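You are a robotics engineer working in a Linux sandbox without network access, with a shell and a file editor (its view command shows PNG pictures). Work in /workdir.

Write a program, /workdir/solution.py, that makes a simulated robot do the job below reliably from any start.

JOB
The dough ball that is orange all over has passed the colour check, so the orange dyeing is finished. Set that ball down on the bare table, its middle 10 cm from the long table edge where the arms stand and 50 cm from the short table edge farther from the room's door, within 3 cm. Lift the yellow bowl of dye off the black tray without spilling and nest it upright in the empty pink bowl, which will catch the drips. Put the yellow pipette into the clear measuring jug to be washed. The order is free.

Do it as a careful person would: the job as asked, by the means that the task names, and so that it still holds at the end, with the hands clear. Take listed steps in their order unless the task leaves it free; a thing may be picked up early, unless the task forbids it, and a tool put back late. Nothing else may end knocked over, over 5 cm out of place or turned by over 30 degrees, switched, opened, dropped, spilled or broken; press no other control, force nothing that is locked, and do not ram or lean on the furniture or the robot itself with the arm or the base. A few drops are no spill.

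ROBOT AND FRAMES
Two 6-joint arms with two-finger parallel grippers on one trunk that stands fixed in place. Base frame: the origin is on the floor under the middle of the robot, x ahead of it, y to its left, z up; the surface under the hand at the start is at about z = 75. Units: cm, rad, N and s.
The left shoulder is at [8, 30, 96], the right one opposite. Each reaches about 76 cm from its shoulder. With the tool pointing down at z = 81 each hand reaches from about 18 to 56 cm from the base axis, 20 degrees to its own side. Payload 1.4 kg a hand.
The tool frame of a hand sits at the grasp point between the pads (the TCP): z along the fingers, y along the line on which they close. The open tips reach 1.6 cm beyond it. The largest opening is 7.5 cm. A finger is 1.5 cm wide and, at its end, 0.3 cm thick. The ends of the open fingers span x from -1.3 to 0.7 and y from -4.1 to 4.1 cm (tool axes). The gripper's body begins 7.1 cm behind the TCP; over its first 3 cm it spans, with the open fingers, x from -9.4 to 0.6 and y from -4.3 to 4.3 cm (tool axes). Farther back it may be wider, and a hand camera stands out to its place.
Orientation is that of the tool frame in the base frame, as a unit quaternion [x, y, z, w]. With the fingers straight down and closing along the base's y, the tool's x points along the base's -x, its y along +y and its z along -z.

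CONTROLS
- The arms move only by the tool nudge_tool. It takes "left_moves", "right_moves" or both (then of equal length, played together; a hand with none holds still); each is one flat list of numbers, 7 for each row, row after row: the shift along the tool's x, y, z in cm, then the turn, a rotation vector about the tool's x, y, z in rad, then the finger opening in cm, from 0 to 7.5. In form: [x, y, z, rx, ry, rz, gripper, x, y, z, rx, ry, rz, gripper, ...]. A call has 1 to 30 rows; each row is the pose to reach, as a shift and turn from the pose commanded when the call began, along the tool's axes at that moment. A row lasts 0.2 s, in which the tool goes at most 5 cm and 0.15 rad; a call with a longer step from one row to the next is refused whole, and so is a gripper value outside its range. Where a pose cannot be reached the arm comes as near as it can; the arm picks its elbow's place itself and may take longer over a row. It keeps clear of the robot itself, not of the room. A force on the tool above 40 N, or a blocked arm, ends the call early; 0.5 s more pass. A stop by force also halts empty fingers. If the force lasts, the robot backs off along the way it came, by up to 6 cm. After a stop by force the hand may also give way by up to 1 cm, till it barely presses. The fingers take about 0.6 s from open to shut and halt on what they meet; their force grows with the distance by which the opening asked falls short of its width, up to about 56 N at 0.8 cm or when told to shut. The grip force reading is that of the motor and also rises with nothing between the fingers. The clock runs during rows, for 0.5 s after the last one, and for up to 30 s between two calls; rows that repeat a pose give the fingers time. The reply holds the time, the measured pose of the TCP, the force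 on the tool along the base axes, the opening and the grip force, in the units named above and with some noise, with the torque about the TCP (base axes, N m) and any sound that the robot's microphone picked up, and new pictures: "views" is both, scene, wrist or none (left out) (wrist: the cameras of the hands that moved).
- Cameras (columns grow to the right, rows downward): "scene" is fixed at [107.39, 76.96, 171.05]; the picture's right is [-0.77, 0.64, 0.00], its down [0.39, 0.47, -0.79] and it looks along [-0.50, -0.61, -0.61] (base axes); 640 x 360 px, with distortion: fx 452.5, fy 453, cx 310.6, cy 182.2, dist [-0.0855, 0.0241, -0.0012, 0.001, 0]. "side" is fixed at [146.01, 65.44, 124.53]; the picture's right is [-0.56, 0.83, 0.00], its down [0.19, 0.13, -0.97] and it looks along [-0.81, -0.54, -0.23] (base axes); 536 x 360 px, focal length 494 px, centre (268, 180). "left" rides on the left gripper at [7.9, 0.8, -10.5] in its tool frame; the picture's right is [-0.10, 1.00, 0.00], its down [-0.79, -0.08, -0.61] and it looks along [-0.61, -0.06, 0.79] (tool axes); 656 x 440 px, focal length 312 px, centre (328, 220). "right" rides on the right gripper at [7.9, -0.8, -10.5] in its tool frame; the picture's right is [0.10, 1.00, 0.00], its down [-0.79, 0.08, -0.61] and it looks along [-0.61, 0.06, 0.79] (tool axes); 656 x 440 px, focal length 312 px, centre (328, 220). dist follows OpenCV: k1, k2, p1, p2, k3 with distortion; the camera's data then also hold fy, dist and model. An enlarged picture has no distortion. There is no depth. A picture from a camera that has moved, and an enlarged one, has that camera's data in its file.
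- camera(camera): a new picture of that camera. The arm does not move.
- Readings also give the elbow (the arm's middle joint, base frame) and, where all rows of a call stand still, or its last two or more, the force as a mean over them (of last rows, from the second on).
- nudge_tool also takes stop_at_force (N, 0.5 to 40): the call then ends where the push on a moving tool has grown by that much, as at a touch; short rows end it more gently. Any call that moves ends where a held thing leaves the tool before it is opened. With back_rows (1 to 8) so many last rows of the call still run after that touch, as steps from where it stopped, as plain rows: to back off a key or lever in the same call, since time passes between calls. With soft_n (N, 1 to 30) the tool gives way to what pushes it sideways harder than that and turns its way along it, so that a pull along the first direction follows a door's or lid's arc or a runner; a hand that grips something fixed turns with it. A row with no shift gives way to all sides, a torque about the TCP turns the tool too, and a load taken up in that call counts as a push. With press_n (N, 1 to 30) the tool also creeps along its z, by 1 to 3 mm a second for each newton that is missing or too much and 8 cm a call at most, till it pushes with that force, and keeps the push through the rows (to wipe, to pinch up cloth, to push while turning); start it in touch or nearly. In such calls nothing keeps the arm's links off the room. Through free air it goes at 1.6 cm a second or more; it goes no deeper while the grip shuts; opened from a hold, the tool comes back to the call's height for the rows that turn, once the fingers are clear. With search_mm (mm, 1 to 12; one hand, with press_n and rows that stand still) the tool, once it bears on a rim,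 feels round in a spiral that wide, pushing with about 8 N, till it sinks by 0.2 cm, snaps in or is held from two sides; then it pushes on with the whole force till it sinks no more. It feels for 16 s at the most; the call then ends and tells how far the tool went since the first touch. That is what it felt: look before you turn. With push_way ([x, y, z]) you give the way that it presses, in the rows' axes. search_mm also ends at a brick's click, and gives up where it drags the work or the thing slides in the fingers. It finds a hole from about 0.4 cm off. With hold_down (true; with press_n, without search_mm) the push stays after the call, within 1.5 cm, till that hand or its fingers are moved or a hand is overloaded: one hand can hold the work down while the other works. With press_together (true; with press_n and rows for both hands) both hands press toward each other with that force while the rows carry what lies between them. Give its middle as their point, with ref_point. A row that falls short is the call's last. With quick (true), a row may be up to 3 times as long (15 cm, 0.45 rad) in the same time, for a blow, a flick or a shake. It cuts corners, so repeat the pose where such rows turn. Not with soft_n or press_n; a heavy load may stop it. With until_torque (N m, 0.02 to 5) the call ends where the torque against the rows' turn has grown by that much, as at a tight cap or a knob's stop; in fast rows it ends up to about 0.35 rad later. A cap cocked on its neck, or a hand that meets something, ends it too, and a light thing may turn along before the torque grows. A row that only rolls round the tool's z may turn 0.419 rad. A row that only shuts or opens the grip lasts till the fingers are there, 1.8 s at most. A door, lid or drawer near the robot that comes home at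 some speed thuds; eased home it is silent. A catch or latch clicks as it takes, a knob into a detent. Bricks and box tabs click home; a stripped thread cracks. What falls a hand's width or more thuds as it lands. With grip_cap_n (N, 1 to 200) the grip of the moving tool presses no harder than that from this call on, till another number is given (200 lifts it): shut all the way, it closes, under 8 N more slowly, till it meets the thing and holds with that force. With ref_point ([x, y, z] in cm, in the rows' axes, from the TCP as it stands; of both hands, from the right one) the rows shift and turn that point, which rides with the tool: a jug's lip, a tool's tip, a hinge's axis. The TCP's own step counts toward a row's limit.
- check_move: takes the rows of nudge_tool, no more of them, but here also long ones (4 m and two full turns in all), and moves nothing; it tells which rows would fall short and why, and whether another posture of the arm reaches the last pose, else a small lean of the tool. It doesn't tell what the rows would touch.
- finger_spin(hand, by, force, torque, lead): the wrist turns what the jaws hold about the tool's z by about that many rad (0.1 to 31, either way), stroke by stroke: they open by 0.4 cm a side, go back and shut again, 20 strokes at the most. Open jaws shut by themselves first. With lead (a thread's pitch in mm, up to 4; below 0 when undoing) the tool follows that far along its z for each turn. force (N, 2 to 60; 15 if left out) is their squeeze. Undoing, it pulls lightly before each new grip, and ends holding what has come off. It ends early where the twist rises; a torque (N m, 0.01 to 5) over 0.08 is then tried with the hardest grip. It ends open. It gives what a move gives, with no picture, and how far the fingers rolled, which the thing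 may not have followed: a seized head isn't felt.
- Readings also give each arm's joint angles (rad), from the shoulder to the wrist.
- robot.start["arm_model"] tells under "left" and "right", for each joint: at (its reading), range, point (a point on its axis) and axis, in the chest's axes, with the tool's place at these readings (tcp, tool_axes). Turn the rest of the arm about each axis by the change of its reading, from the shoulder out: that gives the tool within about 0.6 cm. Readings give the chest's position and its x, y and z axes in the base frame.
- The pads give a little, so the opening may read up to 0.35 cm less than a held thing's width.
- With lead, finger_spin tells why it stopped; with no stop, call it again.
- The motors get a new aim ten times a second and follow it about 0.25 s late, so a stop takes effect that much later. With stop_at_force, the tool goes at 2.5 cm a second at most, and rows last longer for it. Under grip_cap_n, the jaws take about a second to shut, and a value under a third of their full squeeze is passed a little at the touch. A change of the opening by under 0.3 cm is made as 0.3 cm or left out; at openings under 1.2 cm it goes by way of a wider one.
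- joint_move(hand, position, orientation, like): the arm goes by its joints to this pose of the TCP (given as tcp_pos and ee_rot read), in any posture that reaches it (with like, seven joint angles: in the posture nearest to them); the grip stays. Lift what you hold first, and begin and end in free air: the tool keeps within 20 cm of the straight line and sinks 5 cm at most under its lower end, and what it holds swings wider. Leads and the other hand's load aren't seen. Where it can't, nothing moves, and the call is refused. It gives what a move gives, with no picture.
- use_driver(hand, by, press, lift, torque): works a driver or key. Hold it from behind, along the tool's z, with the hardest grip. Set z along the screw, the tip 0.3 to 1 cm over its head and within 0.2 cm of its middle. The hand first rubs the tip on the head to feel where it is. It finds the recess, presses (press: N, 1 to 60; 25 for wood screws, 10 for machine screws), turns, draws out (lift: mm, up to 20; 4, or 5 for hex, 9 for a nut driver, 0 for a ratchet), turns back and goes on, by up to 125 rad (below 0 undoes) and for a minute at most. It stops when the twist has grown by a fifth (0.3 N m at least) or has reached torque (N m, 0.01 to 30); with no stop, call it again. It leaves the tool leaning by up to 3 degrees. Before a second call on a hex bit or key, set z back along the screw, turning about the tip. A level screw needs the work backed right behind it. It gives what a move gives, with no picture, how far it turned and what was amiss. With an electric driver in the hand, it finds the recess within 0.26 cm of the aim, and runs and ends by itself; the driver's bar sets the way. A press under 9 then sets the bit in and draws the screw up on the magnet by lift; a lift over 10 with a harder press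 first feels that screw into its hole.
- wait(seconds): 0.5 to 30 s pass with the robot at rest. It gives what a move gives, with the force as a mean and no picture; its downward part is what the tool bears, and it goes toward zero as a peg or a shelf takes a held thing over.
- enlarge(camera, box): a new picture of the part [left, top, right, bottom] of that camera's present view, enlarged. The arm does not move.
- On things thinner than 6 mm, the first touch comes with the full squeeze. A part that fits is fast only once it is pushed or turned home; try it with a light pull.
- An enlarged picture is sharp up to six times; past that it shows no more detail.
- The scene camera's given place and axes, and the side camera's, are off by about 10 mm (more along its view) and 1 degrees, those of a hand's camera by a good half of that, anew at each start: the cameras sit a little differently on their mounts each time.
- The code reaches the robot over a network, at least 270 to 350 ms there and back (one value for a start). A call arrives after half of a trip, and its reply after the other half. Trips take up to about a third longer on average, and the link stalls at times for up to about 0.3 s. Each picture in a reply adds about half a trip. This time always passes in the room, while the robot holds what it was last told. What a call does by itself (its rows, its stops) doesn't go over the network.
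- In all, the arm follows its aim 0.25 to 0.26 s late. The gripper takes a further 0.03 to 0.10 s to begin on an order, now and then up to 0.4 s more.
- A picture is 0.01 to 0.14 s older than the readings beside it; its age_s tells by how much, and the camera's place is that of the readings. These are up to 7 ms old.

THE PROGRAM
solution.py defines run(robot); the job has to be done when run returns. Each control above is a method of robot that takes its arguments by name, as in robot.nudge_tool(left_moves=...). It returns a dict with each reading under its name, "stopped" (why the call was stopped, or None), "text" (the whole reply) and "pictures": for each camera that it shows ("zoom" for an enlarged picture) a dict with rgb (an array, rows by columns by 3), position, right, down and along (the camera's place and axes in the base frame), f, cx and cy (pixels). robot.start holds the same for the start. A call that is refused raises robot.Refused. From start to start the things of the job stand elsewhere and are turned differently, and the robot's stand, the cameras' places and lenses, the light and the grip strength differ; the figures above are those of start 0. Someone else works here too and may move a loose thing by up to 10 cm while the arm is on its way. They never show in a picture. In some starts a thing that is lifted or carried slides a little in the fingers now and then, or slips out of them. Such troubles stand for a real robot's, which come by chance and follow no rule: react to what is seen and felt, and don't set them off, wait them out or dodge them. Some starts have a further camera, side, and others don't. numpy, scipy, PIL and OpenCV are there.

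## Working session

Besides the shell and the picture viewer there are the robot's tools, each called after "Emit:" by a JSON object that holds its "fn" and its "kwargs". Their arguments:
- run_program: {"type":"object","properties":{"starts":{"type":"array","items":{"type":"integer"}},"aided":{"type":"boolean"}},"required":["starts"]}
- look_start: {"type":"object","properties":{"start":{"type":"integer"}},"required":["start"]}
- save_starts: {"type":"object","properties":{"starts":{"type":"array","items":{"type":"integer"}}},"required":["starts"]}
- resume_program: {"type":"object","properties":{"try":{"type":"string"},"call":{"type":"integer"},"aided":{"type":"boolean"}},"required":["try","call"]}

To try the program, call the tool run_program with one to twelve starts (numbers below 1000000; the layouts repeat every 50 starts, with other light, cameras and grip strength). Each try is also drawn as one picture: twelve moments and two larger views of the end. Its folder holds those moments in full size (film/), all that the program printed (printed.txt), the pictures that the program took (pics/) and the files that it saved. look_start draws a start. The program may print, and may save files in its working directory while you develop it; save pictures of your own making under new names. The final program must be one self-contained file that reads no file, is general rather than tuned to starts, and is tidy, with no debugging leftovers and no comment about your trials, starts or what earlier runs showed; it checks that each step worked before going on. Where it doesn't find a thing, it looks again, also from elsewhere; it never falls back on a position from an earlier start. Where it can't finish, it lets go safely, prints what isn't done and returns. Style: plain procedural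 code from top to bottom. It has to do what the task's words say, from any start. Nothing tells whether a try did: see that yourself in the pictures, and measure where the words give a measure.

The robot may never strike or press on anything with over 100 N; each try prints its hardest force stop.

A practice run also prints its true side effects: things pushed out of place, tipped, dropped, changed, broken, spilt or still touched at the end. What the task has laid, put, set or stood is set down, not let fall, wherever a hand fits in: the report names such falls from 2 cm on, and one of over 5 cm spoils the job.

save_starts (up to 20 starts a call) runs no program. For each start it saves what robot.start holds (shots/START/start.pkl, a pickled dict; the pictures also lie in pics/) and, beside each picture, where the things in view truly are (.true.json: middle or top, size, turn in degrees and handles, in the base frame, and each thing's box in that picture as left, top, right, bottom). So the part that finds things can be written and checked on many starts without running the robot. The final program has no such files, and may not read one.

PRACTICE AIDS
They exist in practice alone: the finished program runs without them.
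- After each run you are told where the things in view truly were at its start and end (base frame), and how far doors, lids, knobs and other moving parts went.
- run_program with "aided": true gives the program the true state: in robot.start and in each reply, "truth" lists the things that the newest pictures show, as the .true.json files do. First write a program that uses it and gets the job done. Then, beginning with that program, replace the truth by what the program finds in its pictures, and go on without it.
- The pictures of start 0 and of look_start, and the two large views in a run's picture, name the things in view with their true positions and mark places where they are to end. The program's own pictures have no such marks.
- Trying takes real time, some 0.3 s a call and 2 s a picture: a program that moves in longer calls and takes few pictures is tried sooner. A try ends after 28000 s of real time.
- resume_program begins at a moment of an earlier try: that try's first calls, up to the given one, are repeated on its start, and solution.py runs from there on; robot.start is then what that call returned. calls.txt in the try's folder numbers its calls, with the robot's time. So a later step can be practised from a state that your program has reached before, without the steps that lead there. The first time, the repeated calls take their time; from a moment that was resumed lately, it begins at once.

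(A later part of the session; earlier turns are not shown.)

```bash
cd /workdir; mkdir -p tools out; cat > tools/mont.py <<'E'
import sys, cv2, numpy as np
def mont(files, out, cols=3, scale=1.0, labels=None):
    ims=[]
    for i,f in enumerate(files):
        im=cv2.imread(f) if isinstance(f,str) else f.copy()
        if im is None: im=np.zeros((100,100,3),np.uint8)
        if scale!=1: im=cv2.resize(im,None,fx=scale,fy=scale,interpolation=cv2.INTER_AREA if scale<1 else cv2.INTER_CUBIC)
        lab=labels[i] if labels else (f[-30:] if isinstance(f,str) else str(i))
        cv2.putText(im,lab,(3,14),cv2.FONT_HERSHEY_SIMPLEX,0.45,(0,255,255),1)
        ims.append(im)
    h=max(i.shape[0] for i in ims); w=max(i.shape[1] for i in ims)
    rows=(len(ims)+cols-1)//cols
    M=np.zeros((rows*h,cols*w,3),np.uint8)
    for k,im in enumerate(ims):
        r,c=divmod(k,cols); M[r*h:r*h+im.shape[0],c*w:c*w+im.shape[1]]=im
    cv2.imwrite(out,M)
if __name__=='__main__':
    mont(sys.argv[4:],sys.argv[1],int(sys.argv[2]),float(sys.argv[3]))
E
python3 tools/mont.py out/m.png 3 1 $(for i in 0 1 2 3 4 5 6 7 8 9 10 11; do echo shots/$i/pics/000_scene.png; done)
python3 - <<'E'
import json,pickle
for s in range(20):
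    t=json.load(open(f'shots/{s}/pics/000_scene.true.json'))['things']
    d=pickle.load(open(f'shots/{s}/start.pkl','rb'))
    print('---',s, d['left_tcp_pos'], d['right_tcp_pos'], d['chest position'], d['pictures']['scene']['position'], list(d['pictures']))
    for x in t:
        if x['name'] in('all-orange dough ball','craft table','plastic bowl','yellow pipette','measuring jug','yellow pipette bulb') :
            print('   ',x['name'],x['centre'],x.get('size'),x.get('yaw'),x.get('handles',''))
E
```

```text
--- 0 [39.78, 29.99, 88.5] [39.86, -30.23, 88.4] [0.0, -0.01, 96.0] [107.39  76.96 171.05] ['scene', 'right', 'left', 'side']
    all-orange dough ball [63.0, 20.0, 77.7] [5.4, 5.1, 4.8] 90.0 
    craft table [102.0, 20.0, 37.5] [184.0, 124.0, 75.0] 90.0 
    plastic bowl [66.0, 9.0, 78.0] [11.9, 11.7, 5.5] 90.0 
    plastic bowl [46.2, 30.7, 77.7] [11.6, 11.4, 5.5] 88.0 
    yellow pipette [45.0, 7.3, 75.5] [14.8, 1.0, 1.3] -90.0 
    measuring jug [65.5, -20.0, 82.2] [17.3, 12.0, 14.5] 0.0 [[73.5, -20.0, 83.0]]
    yellow pipette bulb [45.4, 1.9, 75.7] None None [[45.8, 1.9, 75.7]]
--- 1 [39.79, 29.95, 88.49] [39.83, -30.13, 88.43] [-0.02, 0.02, 96.01] [ 83.4   41.15 169.66] ['scene', 'right', 'left', 'side']
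    all-orange dough ball [63.0, 25.0, 77.7] [5.4, 5.1, 4.8] 90.0 
    craft table [102.0, 25.0, 37.5] [184.0, 124.0, 75.0] 90.0 
    plastic bowl [66.0, 14.0, 78.0] [11.9, 11.7, 5.5] 90.0 
    plastic bowl [45.4, 37.8, 77.7] [11.6, 11.4, 5.5] -102.0 
    yellow pipette [41.3, 0.4, 75.5] [14.8, 1.0, 1.3] -89.0 
    measuring jug [65.5, -15.0, 82.2] [17.3, 12.0, 14.5] 0.0 [[73.5, -15.0, 83.0]]
    yellow pipette bulb [41.7, -5.0, 75.7] None None [[42.1, -5.0, 75.7]]
--- 2 [39.79, 30.1, 88.57] [39.74, -30.04, 88.51] [0.0, -0.0, 96.0] [ 70.46  49.37 167.79] ['scene', 'right', 'left', 'side']
    all-orange dough ball [58.0, 25.0, 77.7] [5.4, 5.1, 4.8] 90.0 
    craft table [97.0, 25.0, 37.5] [184.0, 124.0, 75.0] 90.0 
    plastic bowl [61.0, 14.0, 78.0] [11.9, 11.7, 5.5] 90.0 
    plastic bowl [41.1, 37.3, 77.7] [11.6, 11.4, 5.5] 86.0 
    yellow pipette [40.0, 6.6, 75.5] [14.8, 1.0, 1.3] 88.0 
    measuring jug [60.5, -15.0, 82.2] [17.3, 12.0, 14.5] 0.0 [[68.5, -15.0, 83.0]]
    yellow pipette bulb [39.8, 12.0, 75.7] None None [[39.5, 12.0, 75.7]]
--- 3 [39.69, 30.02, 88.49] [39.76, -30.07, 88.41] [-0.02, 0.01, 96.01] [ 79.48 -63.07 139.55] ['scene', 'right', 'left', 'side']
    all-orange dough ball [63.0, 20.0, 77.7] [5.4, 5.1, 4.8] 90.0 
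    craft table [102.0, 20.0, 37.5] [184.0, 124.0, 75.0] 90.0 
    plastic bowl [66.0, 9.0, 78.0] [11.9, 11.7, 5.5] 90.0 
    plastic bowl [46.1, 34.8, 77.7] [11.6, 11.4, 5.5] 89.0 
    yellow pipette [42.1, -6.1, 75.5] [14.8, 1.0, 1.3] 84.0 
    measuring jug [65.5, -20.0, 82.2] [17.3, 12.0, 14.5] 0.0 [[73.5, -20.0, 83.0]]
    yellow pipette bulb [42.3, -0.7, 75.7] None None [[41.9, -0.7, 75.7]]
--- 4 [39.82, 30.3, 88.53] [39.68, -30.04, 88.46] [-0.01, 0.01, 96.0] [ 88.25  57.68 151.74] ['scene', 'right', 'left', 'side']
    all-orange dough ball [63.0, 20.0, 77.7] [5.4, 5.1, 4.8] 90.0 
    craft table [102.0, 20.0, 37.5] [184.0, 124.0, 75.0] 90.0 
    plastic bowl [66.0, 9.0, 78.0] [11.9, 11.7, 5.5] 90.0 
    plastic bowl [46.2, 32.6, 77.7] [11.6, 11.4, 5.5] -168.0 
    yellow pipette [47.2, -11.1, 75.5] [14.8, 1.0, 1.3] -65.0 
    measuring jug [65.5, -20.0, 82.2] [17.3, 12.0, 14.5] 0.0 [[73.5, -20.0, 83.0]]
    yellow pipette bulb [49.8, -15.9, 75.7] None None [[50.1, -15.7, 75.7]]
--- 5 [39.65, 30.17, 88.68] [39.82, -30.03, 88.42] [0.01, -0.01, 95.99] [ 78.98 -63.26 146.87] ['scene', 'right', 'left', 'side']
    all-orange dough ball [63.0, 15.0, 77.7] [5.4, 5.1, 4.8] 90.0 
    craft table [102.0, 15.0, 37.5] [184.0, 124.0, 75.0] 90.0 
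    plastic bowl [66.0, 4.0, 78.0] [11.9, 11.7, 5.5] 90.0 
    plastic bowl [47.0, 22.0, 77.7] [11.6, 11.4, 5.5] 90.0 
    yellow pipette [46.6, -12.1, 75.5] [14.8, 1.0, 1.3] 69.0 
    measuring jug [65.5, -25.0, 82.2] [17.3, 12.0, 14.5] 0.0 [[73.5, -25.0, 83.0]]
    yellow pipette bulb [48.1, -6.9, 75.7] None None [[47.8, -6.7, 75.7]]
--- 6 [39.67, 30.02, 88.48] [39.82, -30.03, 88.45] [0.01, 0.0, 96.0] [ 32.42 -54.96 156.53] ['scene', 'right', 'left', 'side']
    all-orange dough ball [68.0, 20.0, 77.7] [5.4, 5.1, 4.8] 90.0 
    craft table [107.0, 20.0, 37.5] [184.0, 124.0, 75.0] 90.0 
    plastic bowl [71.0, 9.0, 78.0] [11.9, 11.7, 5.5] 90.0 
    plastic bowl [50.8, 32.9, 77.7] [11.6, 11.4, 5.5] 112.0 
    yellow pipette [50.3, 3.6, 75.5] [14.8, 1.0, 1.3] 88.0 
    measuring jug [70.5, -20.0, 82.2] [17.3, 12.0, 14.5] 0.0 [[78.5, -20.0, 83.0]]
    yellow pipette bulb [50.1, 9.0, 75.7] None None [[49.8, 9.0, 75.7]]
--- 7 [39.78, 30.05, 88.55] [39.92, -29.73, 88.45] [0.01, -0.01, 95.99] [120.56  27.83 147.69] ['scene', 'right', 'left', 'side']
    all-orange dough ball [68.0, 20.0, 77.7] [5.4, 5.1, 4.8] 90.0 
    craft table [107.0, 20.0, 37.5] [184.0, 124.0, 75.0] 90.0 
    plastic bowl [71.0, 9.0, 78.0] [11.9, 11.7, 5.5] 90.0 
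    plastic bowl [51.1, 36.1, 77.7] [11.6, 11.4, 5.5] 87.0 
    yellow pipette [53.3, -3.6, 75.5] [14.8, 1.0, 1.3] -88.0 
    measuring jug [70.5, -20.0, 82.2] [17.3, 12.0, 14.5] 0.0 [[78.5, -20.0, 83.0]]
--- 8 [39.61, 29.98, 88.52] [39.75, -29.75, 88.45] [-0.01, 0.01, 96.0] [ 87.31 -56.96 142.19] ['scene', 'right', 'left', 'side']
    all-orange dough ball [63.0, 20.0, 77.7] [5.4, 5.1, 4.8] 90.0 
    craft table [102.0, 20.0, 37.5] [184.0, 124.0, 75.0] 90.0 
    plastic bowl [66.0, 9.0, 78.0] [11.9, 11.7, 5.5] 90.0 
    plastic bowl [47.0, 27.0, 77.7] [11.6, 11.4, 5.5] 90.0 
    yellow pipette [49.5, -4.5, 75.5] [14.8, 1.0, 1.3] 61.0 
    measuring jug [65.5, -20.0, 82.2] [17.3, 12.0, 14.5] 0.0 [[73.5, -20.0, 83.0]]
    yellow pipette bulb [51.7, 0.4, 75.7] None None [[51.4, 0.6, 75.7]]
--- 9 [39.38, 29.74, 89.12] [39.67, -29.96, 88.44] [0.01, 0.0, 96.0] [ 80.92  63.42 154.33] ['scene', 'right', 'left', 'side']
    all-orange dough ball [63.0, 20.0, 77.7] [5.4, 5.1, 4.8] 90.0 
    craft table [102.0, 20.0, 37.5] [184.0, 124.0, 75.0] 90.0 
    plastic bowl [66.0, 9.0, 78.0] [11.9, 11.7, 5.5] 90.0 
    plastic bowl [45.3, 35.2, 77.7] [11.6, 11.4, 5.5] -166.0 
    yellow pipette [46.7, -9.3, 75.5] [14.8, 1.0, 1.3] -68.0 
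    measuring jug [65.5, -20.0, 82.2] [17.3, 12.0, 14.5] 0.0 [[73.5, -20.0, 83.0]]
    yellow pipette bulb [49.1, -14.2, 75.7] None None [[49.4, -14.0, 75.7]]
--- 10 [39.7, 30.14, 88.53] [39.83, -29.95, 88.45] [-0.01, -0.01, 95.99] [ 87.74  65.33 139.91] ['scene', 'right', 'left', 'side']
    all-orange dough ball [63.0, 20.0, 77.7] [5.4, 5.1, 4.8] 90.0 
    craft table [102.0, 20.0, 37.5] [184.0, 124.0, 75.0] 90.0 
    plastic bowl [66.0, 9.0, 78.0] [11.9, 11.7, 5.5] 90.0 
    plastic bowl [45.0, 30.3, 77.7] [11.6, 11.4, 5.5] -97.0 
    yellow pipette [45.0, 3.8, 75.5] [14.8, 1.0, 1.3] 104.0 
    measuring jug [65.5, -20.0, 82.2] [17.3, 12.0, 14.5] 0.0 [[73.5, -20.0, 83.0]]
    yellow pipette bulb [43.4, 9.0, 75.7] None None [[43.0, 8.9, 75.7]]
--- 11 [39.75, 29.86, 88.55] [39.61, -29.95, 88.43] [-0.01, 0.0, 96.0] [ 89.09 -52.93 147.4 ] ['scene', 'right', 'left', 'side']
    all-orange dough ball [58.0, 15.0, 77.7] [5.4, 5.1, 4.8] 90.0 
    craft table [97.0, 15.0, 37.5] [184.0, 124.0, 75.0] 90.0 
    plastic bowl [61.0, 4.0, 78.0] [11.9, 11.7, 5.5] 90.0 
    plastic bowl [39.8, 23.8, 77.7] [11.6, 11.4, 5.5] 169.0 
    yellow pipette [38.9, -7.9, 75.5] [14.8, 1.0, 1.3] 100.0 
    measuring jug [60.5, -25.0, 82.2] [17.3, 12.0, 14.5] 0.0 [[68.5, -25.0, 83.0]]
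--- 12 [39.68, 29.99, 88.47] [39.97, -30.08, 88.44] [-0.0, -0.01, 96.0] [116.45  24.31 147.4 ] ['scene', 'right', 'left', 'side']
    all-orange dough ball [63.0, 25.0, 77.7] [5.4, 5.1, 4.8] 90.0 
    craft table [102.0, 25.0, 37.5] [184.0, 124.0, 75.0] 90.0 
    plastic bowl [66.0, 14.0, 78.0] [11.9, 11.7, 5.5] 90.0 
    plastic bowl [45.4, 37.2, 77.7] [11.6, 11.4, 5.5] 14.0 
    yellow pipette [46.8, 4.9, 75.5] [14.8, 1.0, 1.3] 141.0 
    measuring jug [65.5, -15.0, 82.2] [17.3, 12.0, 14.5] 0.0 [[73.5, -15.0, 83.0]]
    yellow pipette bulb [42.3, 7.9, 75.7] None None [[42.1, 7.6, 75.7]]
--- 13 [39.94, 29.93, 88.53] [39.84, -29.93, 88.5] [-0.01, 0.01, 95.99] [ 97.95 -37.1  152.67] ['scene', 'right', 'left', 'side']
    all-orange dough ball [63.0, 20.0, 77.7] [5.4, 5.1, 4.8] 90.0 
    craft table [102.0, 20.0, 37.5] [184.0, 124.0, 75.0] 90.0 
    plastic bowl [66.0, 9.0, 78.0] [11.9, 11.7, 5.5] 90.0 
    plastic bowl [45.5, 27.2, 77.7] [11.6, 11.4, 5.5] -106.0 
    yellow pipette [44.0, 9.9, 75.5] [14.8, 1.0, 1.3] -46.0 
    measuring jug [65.5, -20.0, 82.2] [17.3, 12.0, 14.5] 0.0 [[73.5, -20.0, 83.0]]
    yellow pipette bulb [48.0, 6.3, 75.7] None None [[48.3, 6.6, 75.7]]
--- 14 [39.81, 30.09, 88.57] [39.4, -30.25, 88.46] [-0.0, 0.0, 96.0] [ 78.34  42.95 170.19] ['scene', 'right', 'left', 'side']
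    all-orange dough ball [58.0, 20.0, 77.7] [5.4, 5.1, 4.8] 90.0 
    craft table [97.0, 20.0, 37.5] [184.0, 124.0, 75.0] 90.0 
    plastic bowl [61.0, 9.0, 78.0] [11.9, 11.7, 5.5] 90.0 
    plastic bowl [39.9, 38.9, 77.7] [11.6, 11.4, 5.5] -88.0 
    yellow pipette [40.6, -7.0, 75.5] [14.8, 1.0, 1.3] -121.0 
    measuring jug [60.5, -20.0, 82.2] [17.3, 12.0, 14.5] 0.0 [[68.5, -20.0, 83.0]]
    yellow pipette bulb [38.2, -11.8, 75.7] None None [[38.5, -12.0, 75.7]]
--- 15 [39.61, 29.98, 88.66] [39.69, -29.79, 88.42] [0.0, -0.01, 96.0] [ 96.68 -26.44 159.31] ['scene', 'right', 'left', 'side']
    all-orange dough ball [63.0, 25.0, 77.7] [5.4, 5.1, 4.8] 90.0 
    craft table [102.0, 25.0, 37.5] [184.0, 124.0, 75.0] 90.0 
    plastic bowl [66.0, 14.0, 78.0] [11.9, 11.7, 5.5] 90.0 
    plastic bowl [44.6, 35.3, 77.7] [11.6, 11.4, 5.5] 179.0 
    yellow pipette [42.1, 13.8, 75.5] [14.8, 1.0, 1.3] 107.0 
    measuring jug [65.5, -15.0, 82.2] [17.3, 12.0, 14.5] 0.0 [[73.5, -15.0, 83.0]]
    yellow pipette bulb [40.2, 18.9, 75.7] None None [[39.8, 18.8, 75.7]]
--- 16 [39.83, 30.18, 88.51] [39.85, -30.21, 88.45] [0.01, -0.02, 95.98] [ 74.85 -34.43 166.13] ['scene', 'right', 'left', 'side']
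    all-orange dough ball [58.0, 20.0, 77.7] [5.4, 5.1, 4.8] 90.0 
    craft table [97.0, 20.0, 37.5] [184.0, 124.0, 75.0] 90.0 
    plastic bowl [61.0, 9.0, 78.0] [11.9, 11.7, 5.5] 90.0 
    plastic bowl [42.0, 27.0, 77.7] [11.6, 11.4, 5.5] 90.0 
    yellow pipette [36.8, 10.0, 75.5] [14.8, 1.0, 1.3] 81.0 
    measuring jug [60.5, -20.0, 82.2] [17.3, 12.0, 14.5] 0.0 [[68.5, -20.0, 83.0]]
    yellow pipette bulb [37.2, 15.3, 75.7] None None [[36.9, 15.4, 75.7]]
--- 17 [39.67, 30.27, 88.54] [39.79, -30.26, 88.42] [-0.0, 0.02, 96.0] [131.3   32.67 185.3 ] ['scene', 'right', 'left', 'side']
    all-orange dough ball [63.0, 15.0, 77.7] [5.4, 5.1, 4.8] 90.0 
    craft table [102.0, 15.0, 37.5] [184.0, 124.0, 75.0] 90.0 
    plastic bowl [66.0, 4.0, 78.0] [11.9, 11.7, 5.5] 90.0 
    plastic bowl [44.9, 33.0, 77.7] [11.6, 11.4, 5.5] 174.0 
    yellow pipette [40.7, -3.2, 75.5] [14.8, 1.0, 1.3] 87.0 
    measuring jug [65.5, -25.0, 82.2] [17.3, 12.0, 14.5] 0.0 [[73.5, -25.0, 83.0]]
--- 18 [39.64, 29.78, 88.66] [39.76, -29.95, 88.42] [-0.01, -0.0, 96.0] [ 95.09  26.56 165.58] ['scene', 'right', 'left', 'side']
    all-orange dough ball [68.0, 20.0, 77.7] [5.4, 5.1, 4.8] 90.0 
    craft table [107.0, 20.0, 37.5] [184.0, 124.0, 75.0] 90.0 
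    plastic bowl [71.0, 9.0, 78.0] [11.9, 11.7, 5.5] 90.0 
    plastic bowl [51.8, 26.4, 77.7] [11.6, 11.4, 5.5] 83.0 
    yellow pipette [50.5, 10.7, 75.5] [14.8, 1.0, 1.3] -77.0 
    measuring jug [70.5, -20.0, 82.2] [17.3, 12.0, 14.5] 0.0 [[78.5, -20.0, 83.0]]
    yellow pipette bulb [52.1, 5.5, 75.7] None None [[52.4, 5.6, 75.7]]
--- 19 [39.79, 30.23, 88.57] [39.72, -30.07, 88.43] [-0.0, 0.0, 95.99] [124.37 -24.42 180.75] ['scene', 'right', 'left', 'side']
    all-orange dough ball [58.0, 20.0, 77.7] [5.4, 5.1, 4.8] 90.0 
    craft table [97.0, 20.0, 37.5] [184.0, 124.0, 75.0] 90.0 
    plastic bowl [61.0, 9.0, 78.0] [11.9, 11.7, 5.5] 90.0 
    plastic bowl [40.5, 28.0, 77.7] [11.6, 11.4, 5.5] -23.0 
    yellow pipette [45.9, -8.7, 75.5] [14.8, 1.0, 1.3] 105.0 
    measuring jug [60.5, -20.0, 82.2] [17.3, 12.0, 14.5] 0.0 [[68.5, -20.0, 83.0]]
    yellow pipette bulb [44.1, -3.6, 75.7] None None [[43.7, -3.7, 75.7]]
```

View /workdir/out/m.png

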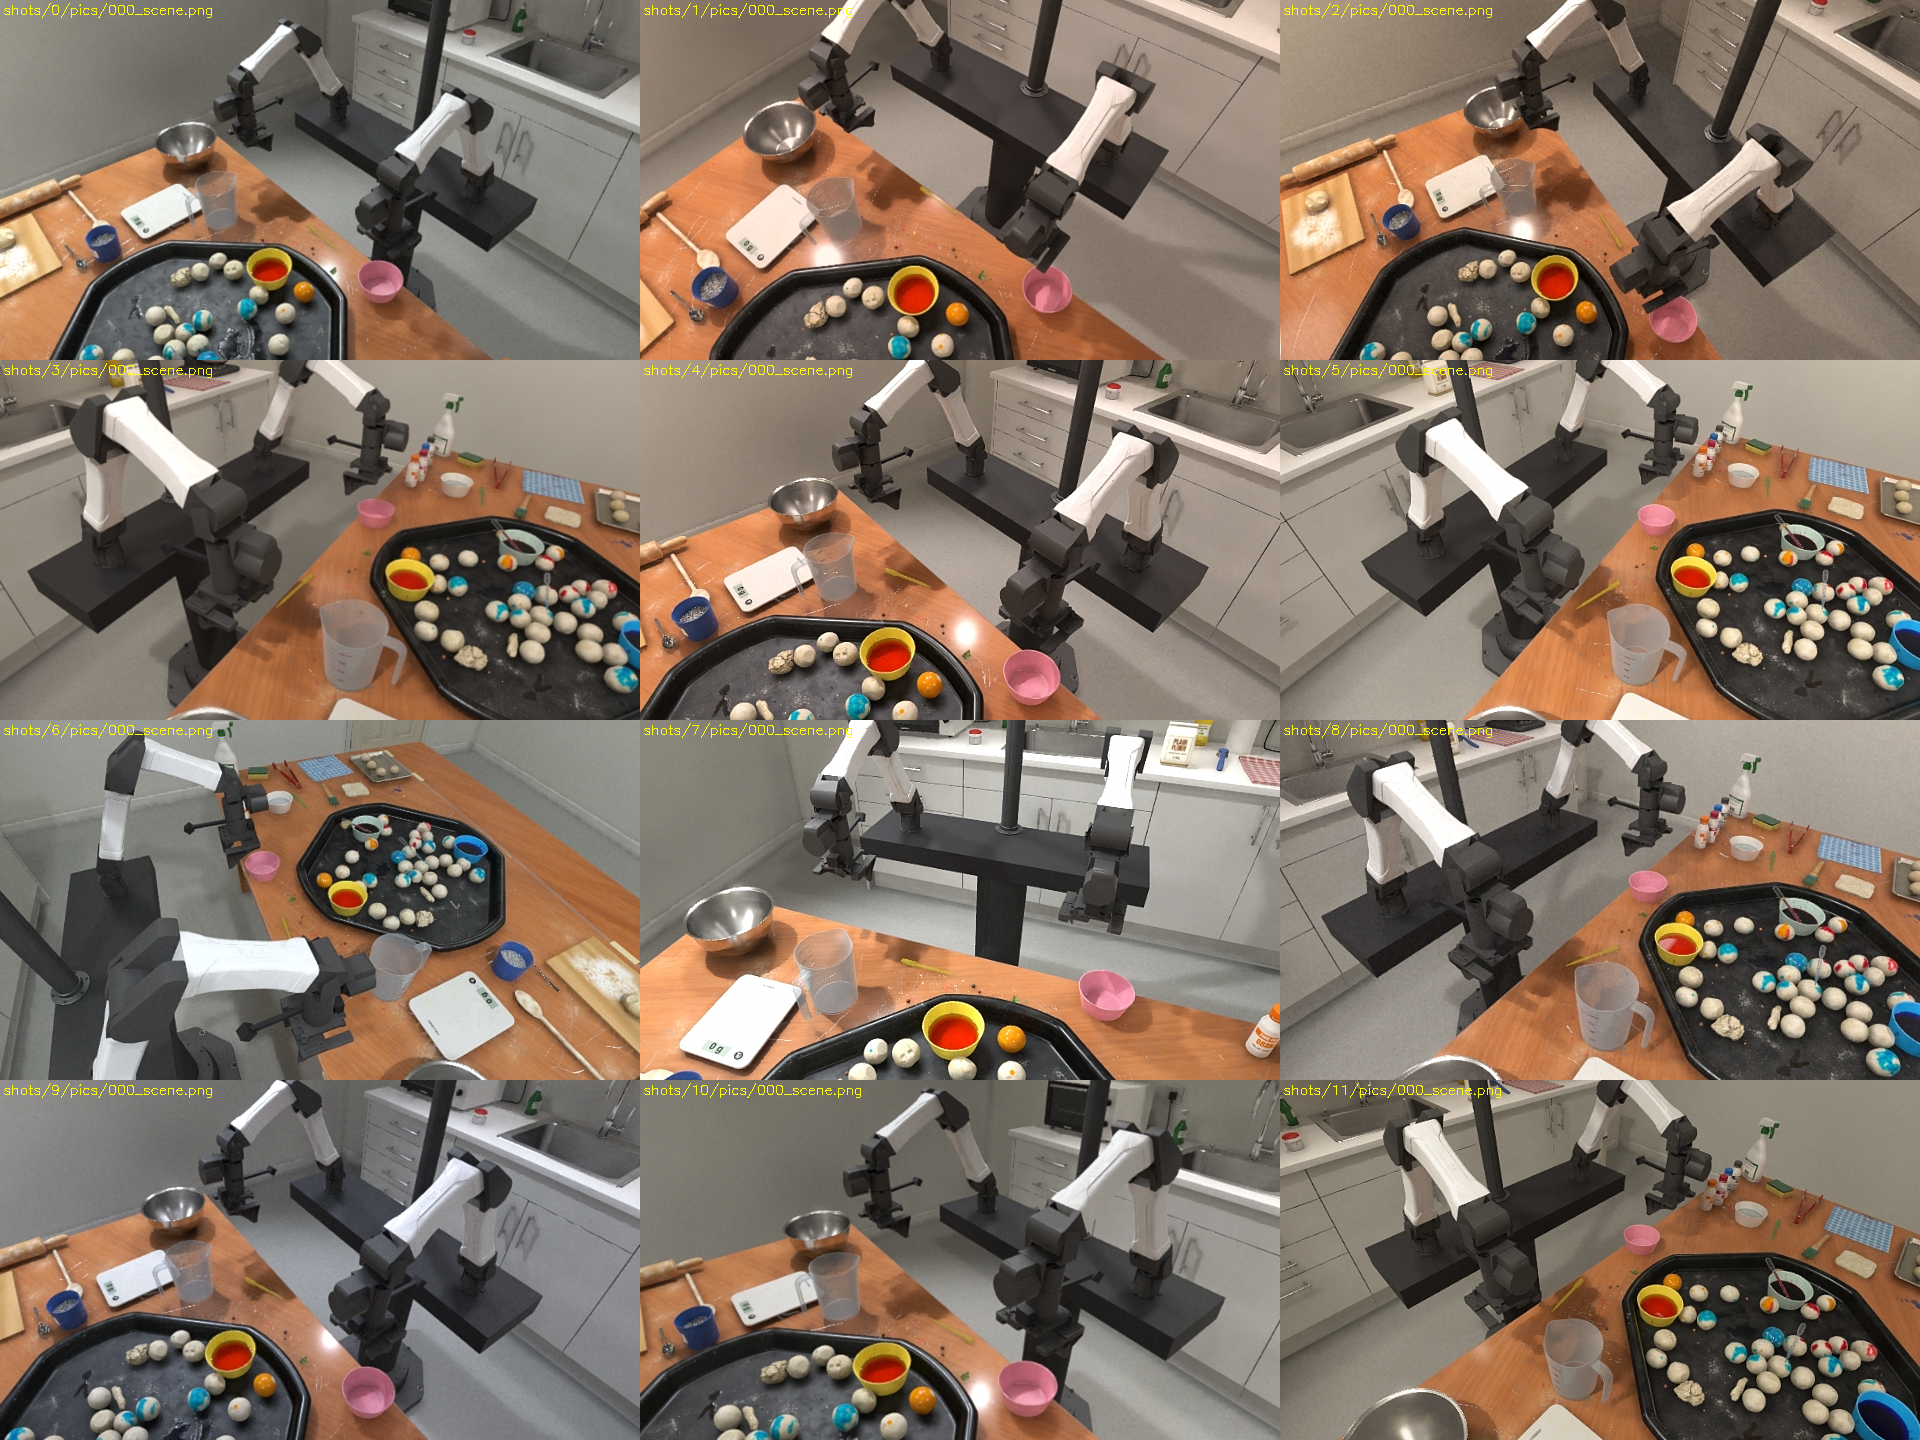

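```bash
cd /workdir; python3 - <<'E'
import json,pickle
print('s | table | pink rel | pip rel yaw | scene cam')
for s in range(40):
    t=json.load(open(f'shots/{s}/pics/000_scene.true.json'))['things']
    d=pickle.load(open(f'shots/{s}/start.pkl','rb'))
    g=lambda n:[x for x in t if x['name']==n]
    T=g('craft table')[0]['centre']; ox,oy=T[0]-102,T[1]-20
    rel=lambda x:(round(x['centre'][0]-ox,1),round(x['centre'][1]-oy,1))
    b=g('plastic bowl'); p=g('yellow pipette')
    print(s,(ox,oy),g('craft table')[0]['yaw'],[rel(x) for x in b],[(rel(x),x['yaw']) for x in p],[rel(x) for x in g('measuring jug')],[rel(x) for x in g('all-orange dough ball')],d['pictures']['scene']['position'],d['pictures']['scene']['f'],d['pictures']['scene']['rgb'].shape,'side' in d['pictures'], d['pictures']['left']['f'], d['pictures']['left']['rgb'].shape)
names={}
for s in range(40):
  for c in ['scene','left','right','side']:
    try: t=json.load(open(f'shots/{s}/pics/000_{c}.true.json'))['things']
    except: continue
    T=[x for x in t if x['name']=='craft table'][0]['centre']; ox,oy=T[0]-102,T[1]-20
    for x in t:
        names.setdefault(x['name'],set()).add((round(x['centre'][0]-ox,1),round(x['centre'][1]-oy,1),x['centre'][2],str(x.get('size'))))
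for n,v in names.items():
    print(n,len(v),list(v)[:4])
E
```

```text
s | table | pink rel | pip rel yaw | scene cam
0 (0.0, 0.0) 90.0 [(66.0, 9.0), (46.2, 30.7)] [((45.0, 7.3), -90.0)] [(65.5, -20.0)] [(63.0, 20.0)] [107.39  76.96 171.05] 452.5 (360, 640, 3) True 311.5 (440, 656, 3)
1 (0.0, 5.0) 90.0 [(66.0, 9.0), (45.4, 32.8)] [((41.3, -4.6), -89.0)] [(65.5, -20.0)] [(63.0, 20.0)] [ 83.4   41.15 169.66] 392.7 (360, 640, 3) True 311.5 (440, 656, 3)
2 (-5.0, 5.0) 90.0 [(66.0, 9.0), (46.1, 32.3)] [((45.0, 1.6), 88.0)] [(65.5, -20.0)] [(63.0, 20.0)] [ 70.46  49.37 167.79] 351.6 (360, 640, 3) True 311.5 (440, 656, 3)
3 (0.0, 0.0) 90.0 [(66.0, 9.0), (46.1, 34.8)] [((42.1, -6.1), 84.0)] [(65.5, -20.0)] [(63.0, 20.0)] [ 79.48 -63.07 139.55] 375.4 (360, 640, 3) True 311.5 (440, 656, 3)
4 (0.0, 0.0) 90.0 [(66.0, 9.0), (46.2, 32.6)] [((47.2, -11.1), -65.0)] [(65.5, -20.0)] [(63.0, 20.0)] [ 88.25  57.68 151.74] 399.6 (360, 640, 3) True 311.5 (440, 656, 3)
5 (0.0, -5.0) 90.0 [(66.0, 9.0), (47.0, 27.0)] [((46.6, -7.1), 69.0)] [(65.5, -20.0)] [(63.0, 20.0)] [ 78.98 -63.26 146.87] 355.2 (360, 640, 3) True 311.5 (440, 656, 3)
6 (5.0, 0.0) 90.0 [(66.0, 9.0), (45.8, 32.9)] [((45.3, 3.6), 88.0)] [(65.5, -20.0)] [(63.0, 20.0)] [ 32.42 -54.96 156.53] 347.8 (360, 640, 3) True 311.5 (440, 656, 3)
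7 (5.0, 0.0) 90.0 [(66.0, 9.0), (46.1, 36.1)] [((48.3, -3.6), -88.0)] [(65.5, -20.0)] [(63.0, 20.0)] [120.56  27.83 147.69] 431.8 (360, 640, 3) True 311.5 (440, 656, 3)
8 (0.0, 0.0) 90.0 [(66.0, 9.0), (47.0, 27.0)] [((49.5, -4.5), 61.0)] [(65.5, -20.0)] [(63.0, 20.0)] [ 87.31 -56.96 142.19] 369.4 (360, 640, 3) True 311.5 (440, 656, 3)
9 (0.0, 0.0) 90.0 [(66.0, 9.0), (45.3, 35.2)] [((46.7, -9.3), -68.0)] [(65.5, -20.0)] [(63.0, 20.0)] [ 80.92  63.42 154.33] 382.3 (360, 640, 3) True 311.5 (440, 656, 3)
10 (0.0, 0.0) 90.0 [(66.0, 9.0), (45.0, 30.3)] [((45.0, 3.8), 104.0)] [(65.5, -20.0)] [(63.0, 20.0)] [ 87.74  65.33 139.91] 397.0 (360, 640, 3) True 311.5 (440, 656, 3)
11 (-5.0, -5.0) 90.0 [(66.0, 9.0), (44.8, 28.8)] [((43.9, -2.9), 100.0)] [(65.5, -20.0)] [(63.0, 20.0)] [ 89.09 -52.93 147.4 ] 351.5 (360, 640, 3) True 311.5 (440, 656, 3)
12 (0.0, 5.0) 90.0 [(66.0, 9.0), (45.4, 32.2)] [((46.8, -0.1), 141.0)] [(65.5, -20.0)] [(63.0, 20.0)] [116.45  24.31 147.4 ] 423.3 (360, 640, 3) True 311.5 (440, 656, 3)
13 (0.0, 0.0) 90.0 [(66.0, 9.0), (45.5, 27.2)] [((44.0, 9.9), -46.0)] [(65.5, -20.0)] [(63.0, 20.0)] [ 97.95 -37.1  152.67] 344.7 (360, 640, 3) True 311.5 (440, 656, 3)
14 (-5.0, 0.0) 90.0 [(66.0, 9.0), (44.9, 38.9)] [((45.6, -7.0), -121.0)] [(65.5, -20.0)] [(63.0, 20.0)] [ 78.34  42.95 170.19] 404.6 (360, 640, 3) True 311.5 (440, 656, 3)
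15 (0.0, 5.0) 90.0 [(66.0, 9.0), (44.6, 30.3)] [((42.1, 8.8), 107.0)] [(65.5, -20.0)] [(63.0, 20.0)] [ 96.68 -26.44 159.31] 340.8 (360, 640, 3) True 311.5 (440, 656, 3)
16 (-5.0, 0.0) 90.0 [(66.0, 9.0), (47.0, 27.0)] [((41.8, 10.0), 81.0)] [(65.5, -20.0)] [(63.0, 20.0)] [ 74.85 -34.43 166.13] 314.3 (360, 640, 3) True 311.5 (440, 656, 3)
17 (0.0, -5.0) 90.0 [(66.0, 9.0), (44.9, 38.0)] [((40.7, 1.8), 87.0)] [(65.5, -20.0)] [(63.0, 20.0)] [131.3   32.67 185.3 ] 452.5 (360, 640, 3) True 311.5 (440, 656, 3)
18 (5.0, 0.0) 90.0 [(66.0, 9.0), (46.8, 26.4)] [((45.5, 10.7), -77.0)] [(65.5, -20.0)] [(63.0, 20.0)] [ 95.09  26.56 165.58] 391.3 (360, 640, 3) True 311.5 (440, 656, 3)
19 (-5.0, 0.0) 90.0 [(66.0, 9.0), (45.5, 28.0)] [((50.9, -8.7), 105.0)] [(65.5, -20.0)] [(63.0, 20.0)] [124.37 -24.42 180.75] 452.5 (360, 640, 3) True 311.5 (440, 656, 3)
20 (0.0, 0.0) 90.0 [(66.0, 9.0), (45.4, 25.4)] [((44.1, 2.4), 110.0)] [(65.5, -20.0)] [(63.0, 20.0)] [107.21   3.55 155.68] 414.7 (360, 640, 3) True 311.5 (440, 656, 3)
21 (0.0, 5.0) 90.0 [(66.0, 9.0), (46.0, 36.0)] [((45.9, -3.5), 178.0)] [(65.5, -20.0)] [(63.0, 20.0)] [ 95.79  32.19 168.74] 422.3 (360, 640, 3) True 311.5 (440, 656, 3)
22 (5.0, 0.0) 90.0 [(66.0, 9.0), (44.9, 29.7)] [((43.1, -7.5), 105.0)] [(65.5, -20.0)] [(63.0, 20.0)] [ 56.23  66.68 153.62] 332.1 (360, 640, 3) True 311.5 (440, 656, 3)
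23 (0.0, 0.0) 90.0 [(66.0, 9.0), (45.8, 35.0)] [((42.5, -7.3), -110.0)] [(65.5, -20.0)] [(63.0, 20.0)] [ 37.93  54.83 169.34] 292.1 (360, 640, 3) True 311.5 (440, 656, 3)
24 (0.0, -5.0) 90.0 [(66.0, 9.0), (45.9, 28.0)] [((43.1, -2.2), 104.0)] [(65.5, -20.0)] [(63.0, 20.0)] [100.03  37.47 154.34] 404.2 (360, 640, 3) True 311.5 (440, 656, 3)
25 (5.0, 5.0) 90.0 [(66.0, 9.0), (45.3, 29.5)] [((43.9, -1.8), 134.0)] [(65.5, -20.0)] [(63.0, 20.0)] [ 63.34 -75.26 186.8 ] 452.5 (360, 640, 3) True 311.5 (440, 656, 3)
26 (-5.0, 5.0) 90.0 [(66.0, 9.0), (44.7, 28.7)] [((46.4, -6.3), 78.0)] [(65.5, -20.0)] [(63.0, 20.0)] [ 82.8  119.52 202.  ] 452.5 (360, 640, 3) True 311.5 (440, 656, 3)
27 (-5.0, -5.0) 90.0 [(66.0, 9.0), (45.1, 37.2)] [((50.3, -9.9), 102.0)] [(65.5, -20.0)] [(63.0, 20.0)] [ 95.75  50.52 152.11] 434.4 (360, 640, 3) True 311.5 (440, 656, 3)
28 (0.0, 0.0) 90.0 [(66.0, 9.0), (45.6, 33.9)] [((44.8, -5.3), -87.0)] [(65.5, -20.0)] [(63.0, 20.0)] [ 98.48 -49.98 140.24] 372.9 (360, 640, 3) True 311.5 (440, 656, 3)
29 (-5.0, 5.0) 90.0 [(66.0, 9.0), (45.7, 31.3)] [((42.3, -13.3), 88.0)] [(65.5, -20.0)] [(63.0, 20.0)] [ 80.61  69.23 142.47] 392.1 (360, 640, 3) True 311.5 (440, 656, 3)
30 (5.0, 5.0) 90.0 [(66.0, 9.0), (46.3, 38.0)] [((43.5, 8.6), -121.0)] [(65.5, -20.0)] [(63.0, 20.0)] [ 97.65  50.22 163.54] 403.9 (360, 640, 3) True 311.5 (440, 656, 3)
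31 (0.0, 5.0) 90.0 [(66.0, 9.0), (46.0, 37.5)] [((41.9, -12.9), -83.0)] [(65.5, -20.0)] [(63.0, 20.0)] [119.06  26.83 148.69] 441.5 (360, 640, 3) True 311.5 (440, 656, 3)
32 (-5.0, 0.0) 90.0 [(66.0, 9.0), (44.8, 33.7)] [((44.9, -9.6), 92.0)] [(65.5, -20.0)] [(63.0, 20.0)] [ 66.78  50.57 167.31] 348.6 (360, 640, 3) True 311.5 (440, 656, 3)
33 (0.0, 0.0) 90.0 [(66.0, 9.0), (45.7, 28.2)] [((46.0, -8.1), 110.0)] [(65.5, -20.0)] [(63.0, 20.0)] [ 94.11  54.14 146.29] 394.1 (360, 640, 3) True 311.5 (440, 656, 3)
34 (5.0, 5.0) 90.0 [(66.0, 9.0), (45.5, 30.3)] [((46.6, 2.4), -108.0)] [(65.5, -20.0)] [(63.0, 20.0)] [ 96.85  58.   151.25] 391.3 (360, 640, 3) True 311.5 (440, 656, 3)
35 (0.0, -5.0) 90.0 [(66.0, 9.0), (47.3, 28.0)] [((43.9, -0.3), 114.0)] [(65.5, -20.0)] [(63.0, 20.0)] [ 98.05   0.39 166.54] 437.4 (360, 640, 3) True 311.5 (440, 656, 3)
36 (-5.0, 0.0) 90.0 [(66.0, 9.0), (45.6, 33.0)] [((44.6, 8.9), 109.0)] [(65.5, -20.0)] [(63.0, 20.0)] [128.67  48.38 227.04] 452.5 (360, 640, 3) True 311.5 (440, 656, 3)
37 (-5.0, 0.0) 90.0 [(66.0, 9.0), (45.0, 27.3)] [((51.2, -10.4), -90.0)] [(65.5, -20.0)] [(63.0, 20.0)] [ 87.75 -13.98 166.88] 341.7 (360, 640, 3) True 311.5 (440, 656, 3)
38 (0.0, 0.0) 90.0 [(66.0, 9.0), (45.7, 30.6)] [((45.8, -9.6), -12.0)] [(65.5, -20.0)] [(63.0, 20.0)] [ 94.25  58.49 143.15] 401.0 (360, 640, 3) True 311.5 (440, 656, 3)
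39 (-5.0, 0.0) 90.0 [(66.0, 9.0), (46.6, 30.1)] [((44.0, -10.0), -114.0)] [(65.5, -20.0)] [(63.0, 20.0)] [ 79.23  91.14 170.07] 452.5 (360, 640, 3) True 311.5 (440, 656, 3)
all-orange dough ball 1 [(63.0, 20.0, 77.7, '[5.4, 5.1, 4.8]')]
craft table 1 [(102.0, 20.0, 37.5, '[184.0, 124.0, 75.0]')]
plastic bowl 39 [(45.8, 32.9, 77.7, '[11.6, 11.4, 5.5]'), (45.7, 30.6, 77.7, '[11.6, 11.4, 5.5]'), (44.9, 38.9, 77.7, '[11.6, 11.4, 5.5]'), (46.0, 37.5, 77.7, '[11.6, 11.4, 5.5]')]
yellow pipette 40 [(45.0, 1.6, 75.5, '[14.8, 1.0, 1.3]'), (46.6, -7.1, 75.5, '[14.8, 1.0, 1.3]'), (51.2, -10.4, 75.5, '[14.8, 1.0, 1.3]'), (41.8, 10.0, 75.5, '[14.8, 1.0, 1.3]')]
measuring jug 1 [(65.5, -20.0, 82.2, '[17.3, 12.0, 14.5]')]
scrap of dried leaf 1 [(50.8, 18.2, 75.2, '[1.9, 2.7, 0.4]')]
dark dried chickpea 3 [(50.1, 7.9, 75.4, '[1.0, 0.9, 0.9]'), (51.3, 9.8, 75.3, '[0.7, 0.7, 0.6]'), (59.4, -4.1, 75.4, '[0.9, 0.9, 0.8]')]
steel mixing bowl 1 [(57.0, -54.0, 80.2, '[22.0, 21.7, 10.5]')]
yellow pipette bulb 35 [(45.1, 9.0, 75.7, 'None'), (48.0, 6.3, 75.7, 'None'), (51.7, 0.4, 75.7, 'None'), (42.5, 13.9, 75.7, 'None')]
orange-dotted dough ball 1 [(70.5, 22.0, 77.4, '[5.0, 5.0, 4.2]')]
lid 2 [(47.5, 67.0, 86.1, '[3.1, 3.1, 1.7]'), (48.7, 73.8, 86.1, '[3.1, 3.1, 1.7]')]
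orange-flecked dough ball 1 [(72.5, 13.2, 77.4, '[5.2, 4.6, 4.1]')]
dye bottle 1 [(47.5, 67.0, 80.8, '[4.3, 4.3, 11.6]')]
split dough ball 1 [(77.1, 28.1, 77.4, '[4.8, 5.0, 4.2]')]
kitchen scale 1 [(77.0, -34.5, 75.9, '[17.0, 22.0, 1.8]')]
blue-patched dough ball 1 [(77.2, 14.9, 77.5, '[5.4, 4.9, 4.3]')]
dried chickpea 1 [(76.1, 11.2, 75.6, '[0.8, 0.8, 0.7]')]
```

```bash
cd /workdir; cat > solution.py <<'E'
import numpy as np, pickle
from scipy.spatial.transform import Rotation as Rot
def proj(p,X):
    d=np.array(X,float)-p['position']
    return np.array([d@p['right'],d@p['down']])/(d@p['along'])*p['f']+[p['cx'],p['cy']]
def run(robot):
    out={}
    for cam in ('scene','side'):
        p=robot.start['pictures'][cam]
        for name,X,r in (('lg',[40,30,100],20),('rg',[40,-30,100],20),('bowl',[64,14,78],13),('pink',[46,31,78],9),('jug',[65,-20,82],12),('pip',[45,7,75.5],9)):
            c=proj(p,X); s=r*p['f']/((np.array(X)-p['position'])@p['along'])
            H,W=p['rgb'].shape[:2]
            box=[int(max(0,c[0]-s)),int(max(0,c[1]-s)),int(min(W,c[0]+s)),int(min(H,c[1]+s))]
            try:
                rr=robot.enlarge(camera=cam,box=box)
                z=rr['pictures']['zoom']
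                print(cam,name,box,z['rgb'].shape,{k:v for k,v in z.items() if k!='rgb'})
            except robot.Refused as e: print('refused',e)
    print(rr['text'], list(rr))
    r=robot.check_move(left_moves=[-30,0,0,0,0,0,7.5])
    print(r['text'], list(r))
    r=robot.nudge_tool(left_moves=[0,0,-4,0,0,0,7.5,0,0,-8,0,0,0,7.5],right_moves=[0,0,-4,0,0,0,0,0,0,-8,0,0,0,0],views='both')
    print(r['text'], list(r))
    r=robot.wait(seconds=1)
    print(r['text'])
    r=robot.enlarge(camera='right',box=[228,120,428,320])
    print(r['text'],r['pictures']['zoom']['rgb'].shape)
E
```

```text
(no output)
```

Emit:
{"fn": "run_program", "kwargs": {"starts": [0], "aided": true}}

```text
start 0: the program ran to its end; ended at 10 s after 16 calls; force stops 0; side effects: none; picture: runs/003_start0/film.png
truly, at the start (base frame, cm): all-orange dough ball middle [63.0, 20.0, 77.7], turned 90.0 degrees; craft table middle [102.0, 20.0, 37.5], turned 90.0 degrees; plastic bowl middle [66.0, 9.0, 78.0], turned 90.0 degrees; plastic bowl middle [46.2, 30.7, 77.7], turned 88.0 degrees; yellow pipette middle [45.0, 7.3, 75.5], turned -90.0 degrees; measuring jug middle [65.5, -20.0, 82.2], turned 0.0 degrees; scrap of dried leaf middle [50.8, 18.2, 75.2], turned 90.0 degrees; dark dried chickpea middle [51.3, 9.8, 75.3], turned 90.0 degrees; dark dried chickpea middle [50.1, 7.9, 75.4], turned 90.0 degrees; steel mixing bowl middle [57.0, -54.0, 80.2], turned 90.0 degrees; yellow pipette bulb middle [45.4, 1.9, 75.7], slid to -0.0 (shut 0.0, open 0.6); orange-dotted dough ball middle [70.5, 22.0, 77.4], turned 90.0 degrees; dark dried chickpea middle [59.4, -4.1, 75.4], turned 90.0 degrees; lid middle [47.5, 67.0, 86.1], turned 98.0 degrees; orange-flecked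 dough ball middle [72.5, 13.2, 77.4], turned 90.0 degrees; dye bottle middle [47.5, 67.0, 80.8], turned 98.0 degrees
truly, at the end (base frame, cm): all-orange dough ball middle [63.0, 20.0, 77.7], turned 90.0 degrees; craft table middle [102.0, 20.0, 37.5], turned 90.0 degrees; plastic bowl middle [66.0, 9.0, 78.0], turned 90.0 degrees; plastic bowl middle [46.2, 30.7, 77.7], turned 88.0 degrees; yellow pipette middle [45.0, 7.3, 75.5], turned -90.0 degrees; measuring jug middle [65.5, -20.0, 82.2], turned 0.0 degrees; scrap of dried leaf middle [50.8, 18.2, 75.2], turned 90.0 degrees; dark dried chickpea middle [51.3, 9.8, 75.3], turned 90.0 degrees; dark dried chickpea middle [50.1, 7.9, 75.4], turned 90.0 degrees; steel mixing bowl middle [57.0, -54.0, 80.2], turned 90.0 degrees; yellow pipette bulb middle [45.4, 1.9, 75.7], slid to -0.0 (shut 0.0, open 0.6); orange-dotted dough ball middle [70.5, 22.0, 77.4], turned 90.0 degrees; dark dried chickpea middle [59.4, -4.1, 75.4], turned 90.0 degrees; lid middle [47.5, 67.0, 86.1], turned 98.0 degrees; dye bottle middle [47.5, 67.0, 80.8], turned 98.0 degrees; orange-flecked dough ball middle [72.5, 13.2, 77.4], turned 90.0 degrees
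truly, parts that move: yellow pipette bulb slides from 0 (shut) to 6 (open) mm: -0 at the start, -0 to -0 on the way, -0 at the end
4, 'age_s': 0.092}
5.07 times; it has an f, cx and cy of its own ['stopped', 'text', '5.07 times; it has an f, cx and cy of its own', 'truth', 'pictures']
left hand would fall short: row 1 (row 1: joint 4 at its end (1 is at the shoulder); short by 17.5 cm and 0.0 rad; no clear posture reaches the last pose from here) ['stopped', 'text', 'left hand would fall short', 'truth', 'pictures']
time: 7.5
left_tcp_pos: [39.69, 29.91, 95.97]
left_ee_rot: [0.006, 1.0, 0.004, -0.003]
left_force: [-1.3, 0.6, -3.0]
left_torque: [-0.02, -0.1, -0.02]
left_finger_gap: 7.49
left_grasp_force: 0.1
left_joint angles: [0.007, 0.431, 0.0, 1.381, 1.337, 1.58, -0.003]
left_elbow: [18.98, 29.9, 119.99]
right_tcp_pos: [39.75, -30.23, 95.78]
right_ee_rot: [0.0, 1.0, -0.002, -0.004]
right_force: [3.5, -0.1, -0.8]
right_torque: [-0.04, -0.04, 0.05]
right_finger_gap: 0.0
right_grasp_force: 36.9
right_joint angles: [-0.003, 0.436, 0.0, 1.381, 1.333, 1.574, -0.003]
right_elbow: [19.1, -30.11, 119.91]
left joints allow a turn about the tool's z of: [2.094, -2.094]
right joints allow a turn about the tool's z of: [2.094, -2.094]
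chest position: [0.0, -0.01, 96.0]
chest axes: [[1.0, 0.0, 0.0], [0.0, 1.0, 0.0], [0.0, 0.0, 1.0]] ['stopped', 'text', 'time', 'left_tcp_pos', 'left_ee_rot', 'left_force', 'left_torque', 'left_finger_gap', 'left_grasp_force', 'left_joint angles', 'left_elbow', 'right_tcp_pos', 'right_ee_rot', 'right_force', 'right_torque', 'right_finger_gap', 'right_grasp_force', 'right_joint angles', 'right_elbow', "left joints allow a turn about the tool's z of", "right joints allow a turn about the tool's z of", 'chest position', 'chest axes', 'truth', 'pictures']
time: 9.8
left_tcp_pos: [39.68, 29.91, 96.01]
left_ee_rot: [0.005, 1.0, 0.004, -0.003]
left_force: [-0.8, -0.1, -1.5]
left_mean force: [-0.59, 0.23, -1.57]
left_torque: [-0.01, -0.04, 0.01]
left_finger_gap: 7.49
left_grasp_force: 0.1
left_joint angles: [0.007, 0.431, 0.0, 1.379, 1.339, 1.58, -0.003]
left_elbow: [18.98, 29.9, 119.99]
right_tcp_pos: [39.77, -30.25, 95.79]
right_ee_rot: [0.0, 1.0, -0.002, -0.004]
right_force: [0.4, -0.4, -1.3]
right_mean force: [0.58, -0.04, -1.46]
right_torque: [-0.02, 0.02, -0.03]
right_finger_gap: 0.0
right_grasp_force: 37.1
right_joint angles: [-0.005, 0.436, 0.0, 1.381, 1.333, 1.574, -0.003]
right_elbow: [19.1, -30.11, 119.91]
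chest position: [0.0, -0.01, 96.0]
chest axes: [[1.0, 0.0, 0.0], [0.0, 1.0, 0.0], [0.0, 0.0, 1.0]]
2.20 times; it has an f, cx and cy of its own (440, 656, 3)
```

```bash
cd /workdir; ls runs/003_start0 runs/003_start0/pics; head -c 1200 runs/003_start0/printed.txt; cat runs/003_start0/calls.txt | cut -c1-200 | tail -5; python3 tools/mont.py out/m.png 4 1 $(ls runs/003_start0/pics/*zoom.png | head -12); python3 -c "
import cv2; print(cv2.imread('/workdir/out/m.png').shape)"
```

```text
runs/003_start0:
calls.txt
film
film.png
pics
printed.txt
solution.py

runs/003_start0/pics:
000_left.json
000_left.png
000_right.json
000_right.png
000_scene.json
000_scene.png
000_side.json
000_side.png
001_zoom.json
001_zoom.png
002_zoom.json
002_zoom.png
003_zoom.json
003_zoom.png
004_zoom.json
004_zoom.png
005_zoom.json
005_zoom.png
006_zoom.json
006_zoom.png
007_zoom.json
007_zoom.png
008_zoom.json
008_zoom.png
009_zoom.json
009_zoom.png
010_zoom.json
010_zoom.png
011_zoom.json
011_zoom.png
013_zoom.json
013_zoom.png
015_left.json
015_left.png
015_right.json
015_right.png
015_scene.json
015_scene.png
017_zoom.json
017_zoom.png
scene lg [318, 129, 488, 299] (358, 640, 3) {'position': array([107.39,  76.96, 171.05]), 'right': array([-0.769 ,  0.6392,  0.    ]), 'down': array([ 0.3921,  0.4718, -0.7897]), 'along': array([-0.5048, -0.6073, -0.6134]), 'f': 939.4, 'cx': 124.9, 'cy': 111.4, 'age_s': 0.092}
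scene rg [194, 52, 321, 179] (358, 640, 3) {'position': array([107.39,  76.96, 171.05]), 'right': array([-0.769 ,  0.6392,  0.    ]), 'down': array([ 0.3921,  0.4718, -0.7897]), 'along': array([-0.5048, -0.6073, -0.6134]), 'f': 1263.0, 'cx': 470.3, 'cy': 367.3, 'age_s': 0.093}
scene bowl [233, 235, 334, 335] (358, 640, 3) {'position': array([107.39,  76.96, 171.05]), 'right': array([-0.769 ,  0.6392,  0.    ]), 'down': array([ 0.3921,  0.4718, -0.7897]), 'along': array([-0.5048, -0.6073, -0.6134]), 'f': 1590.9, 'cx': 416.8, 'cy': -185.9, 'age_s': 0.083}
scene pink [345, 255, 415, 325] (358, 640, 3) {'position': array([107.39,  76.96, 171.05]), 'right': array([-0.769 ,  0.6392,  0.    ]), 'down': array([ 0.3921,  0.4718, -0.7897]), 'along': array([-0.5048, -0.6073, -0.6134]), 'f': 2263.0, 'cx': -30.9, 'cy': -365.0, 'age_s': 0.094}
scene jug [171, 168, 252, 249] (358, 640, 3) {'position': array([107.39,  76.96,12 5.7 s enlarge
13 6.2 s check_move
14 7.5 s nudge_tool
15 9.8 s wait
16 10.1 s enlarge
(1080, 2560, 3)
```

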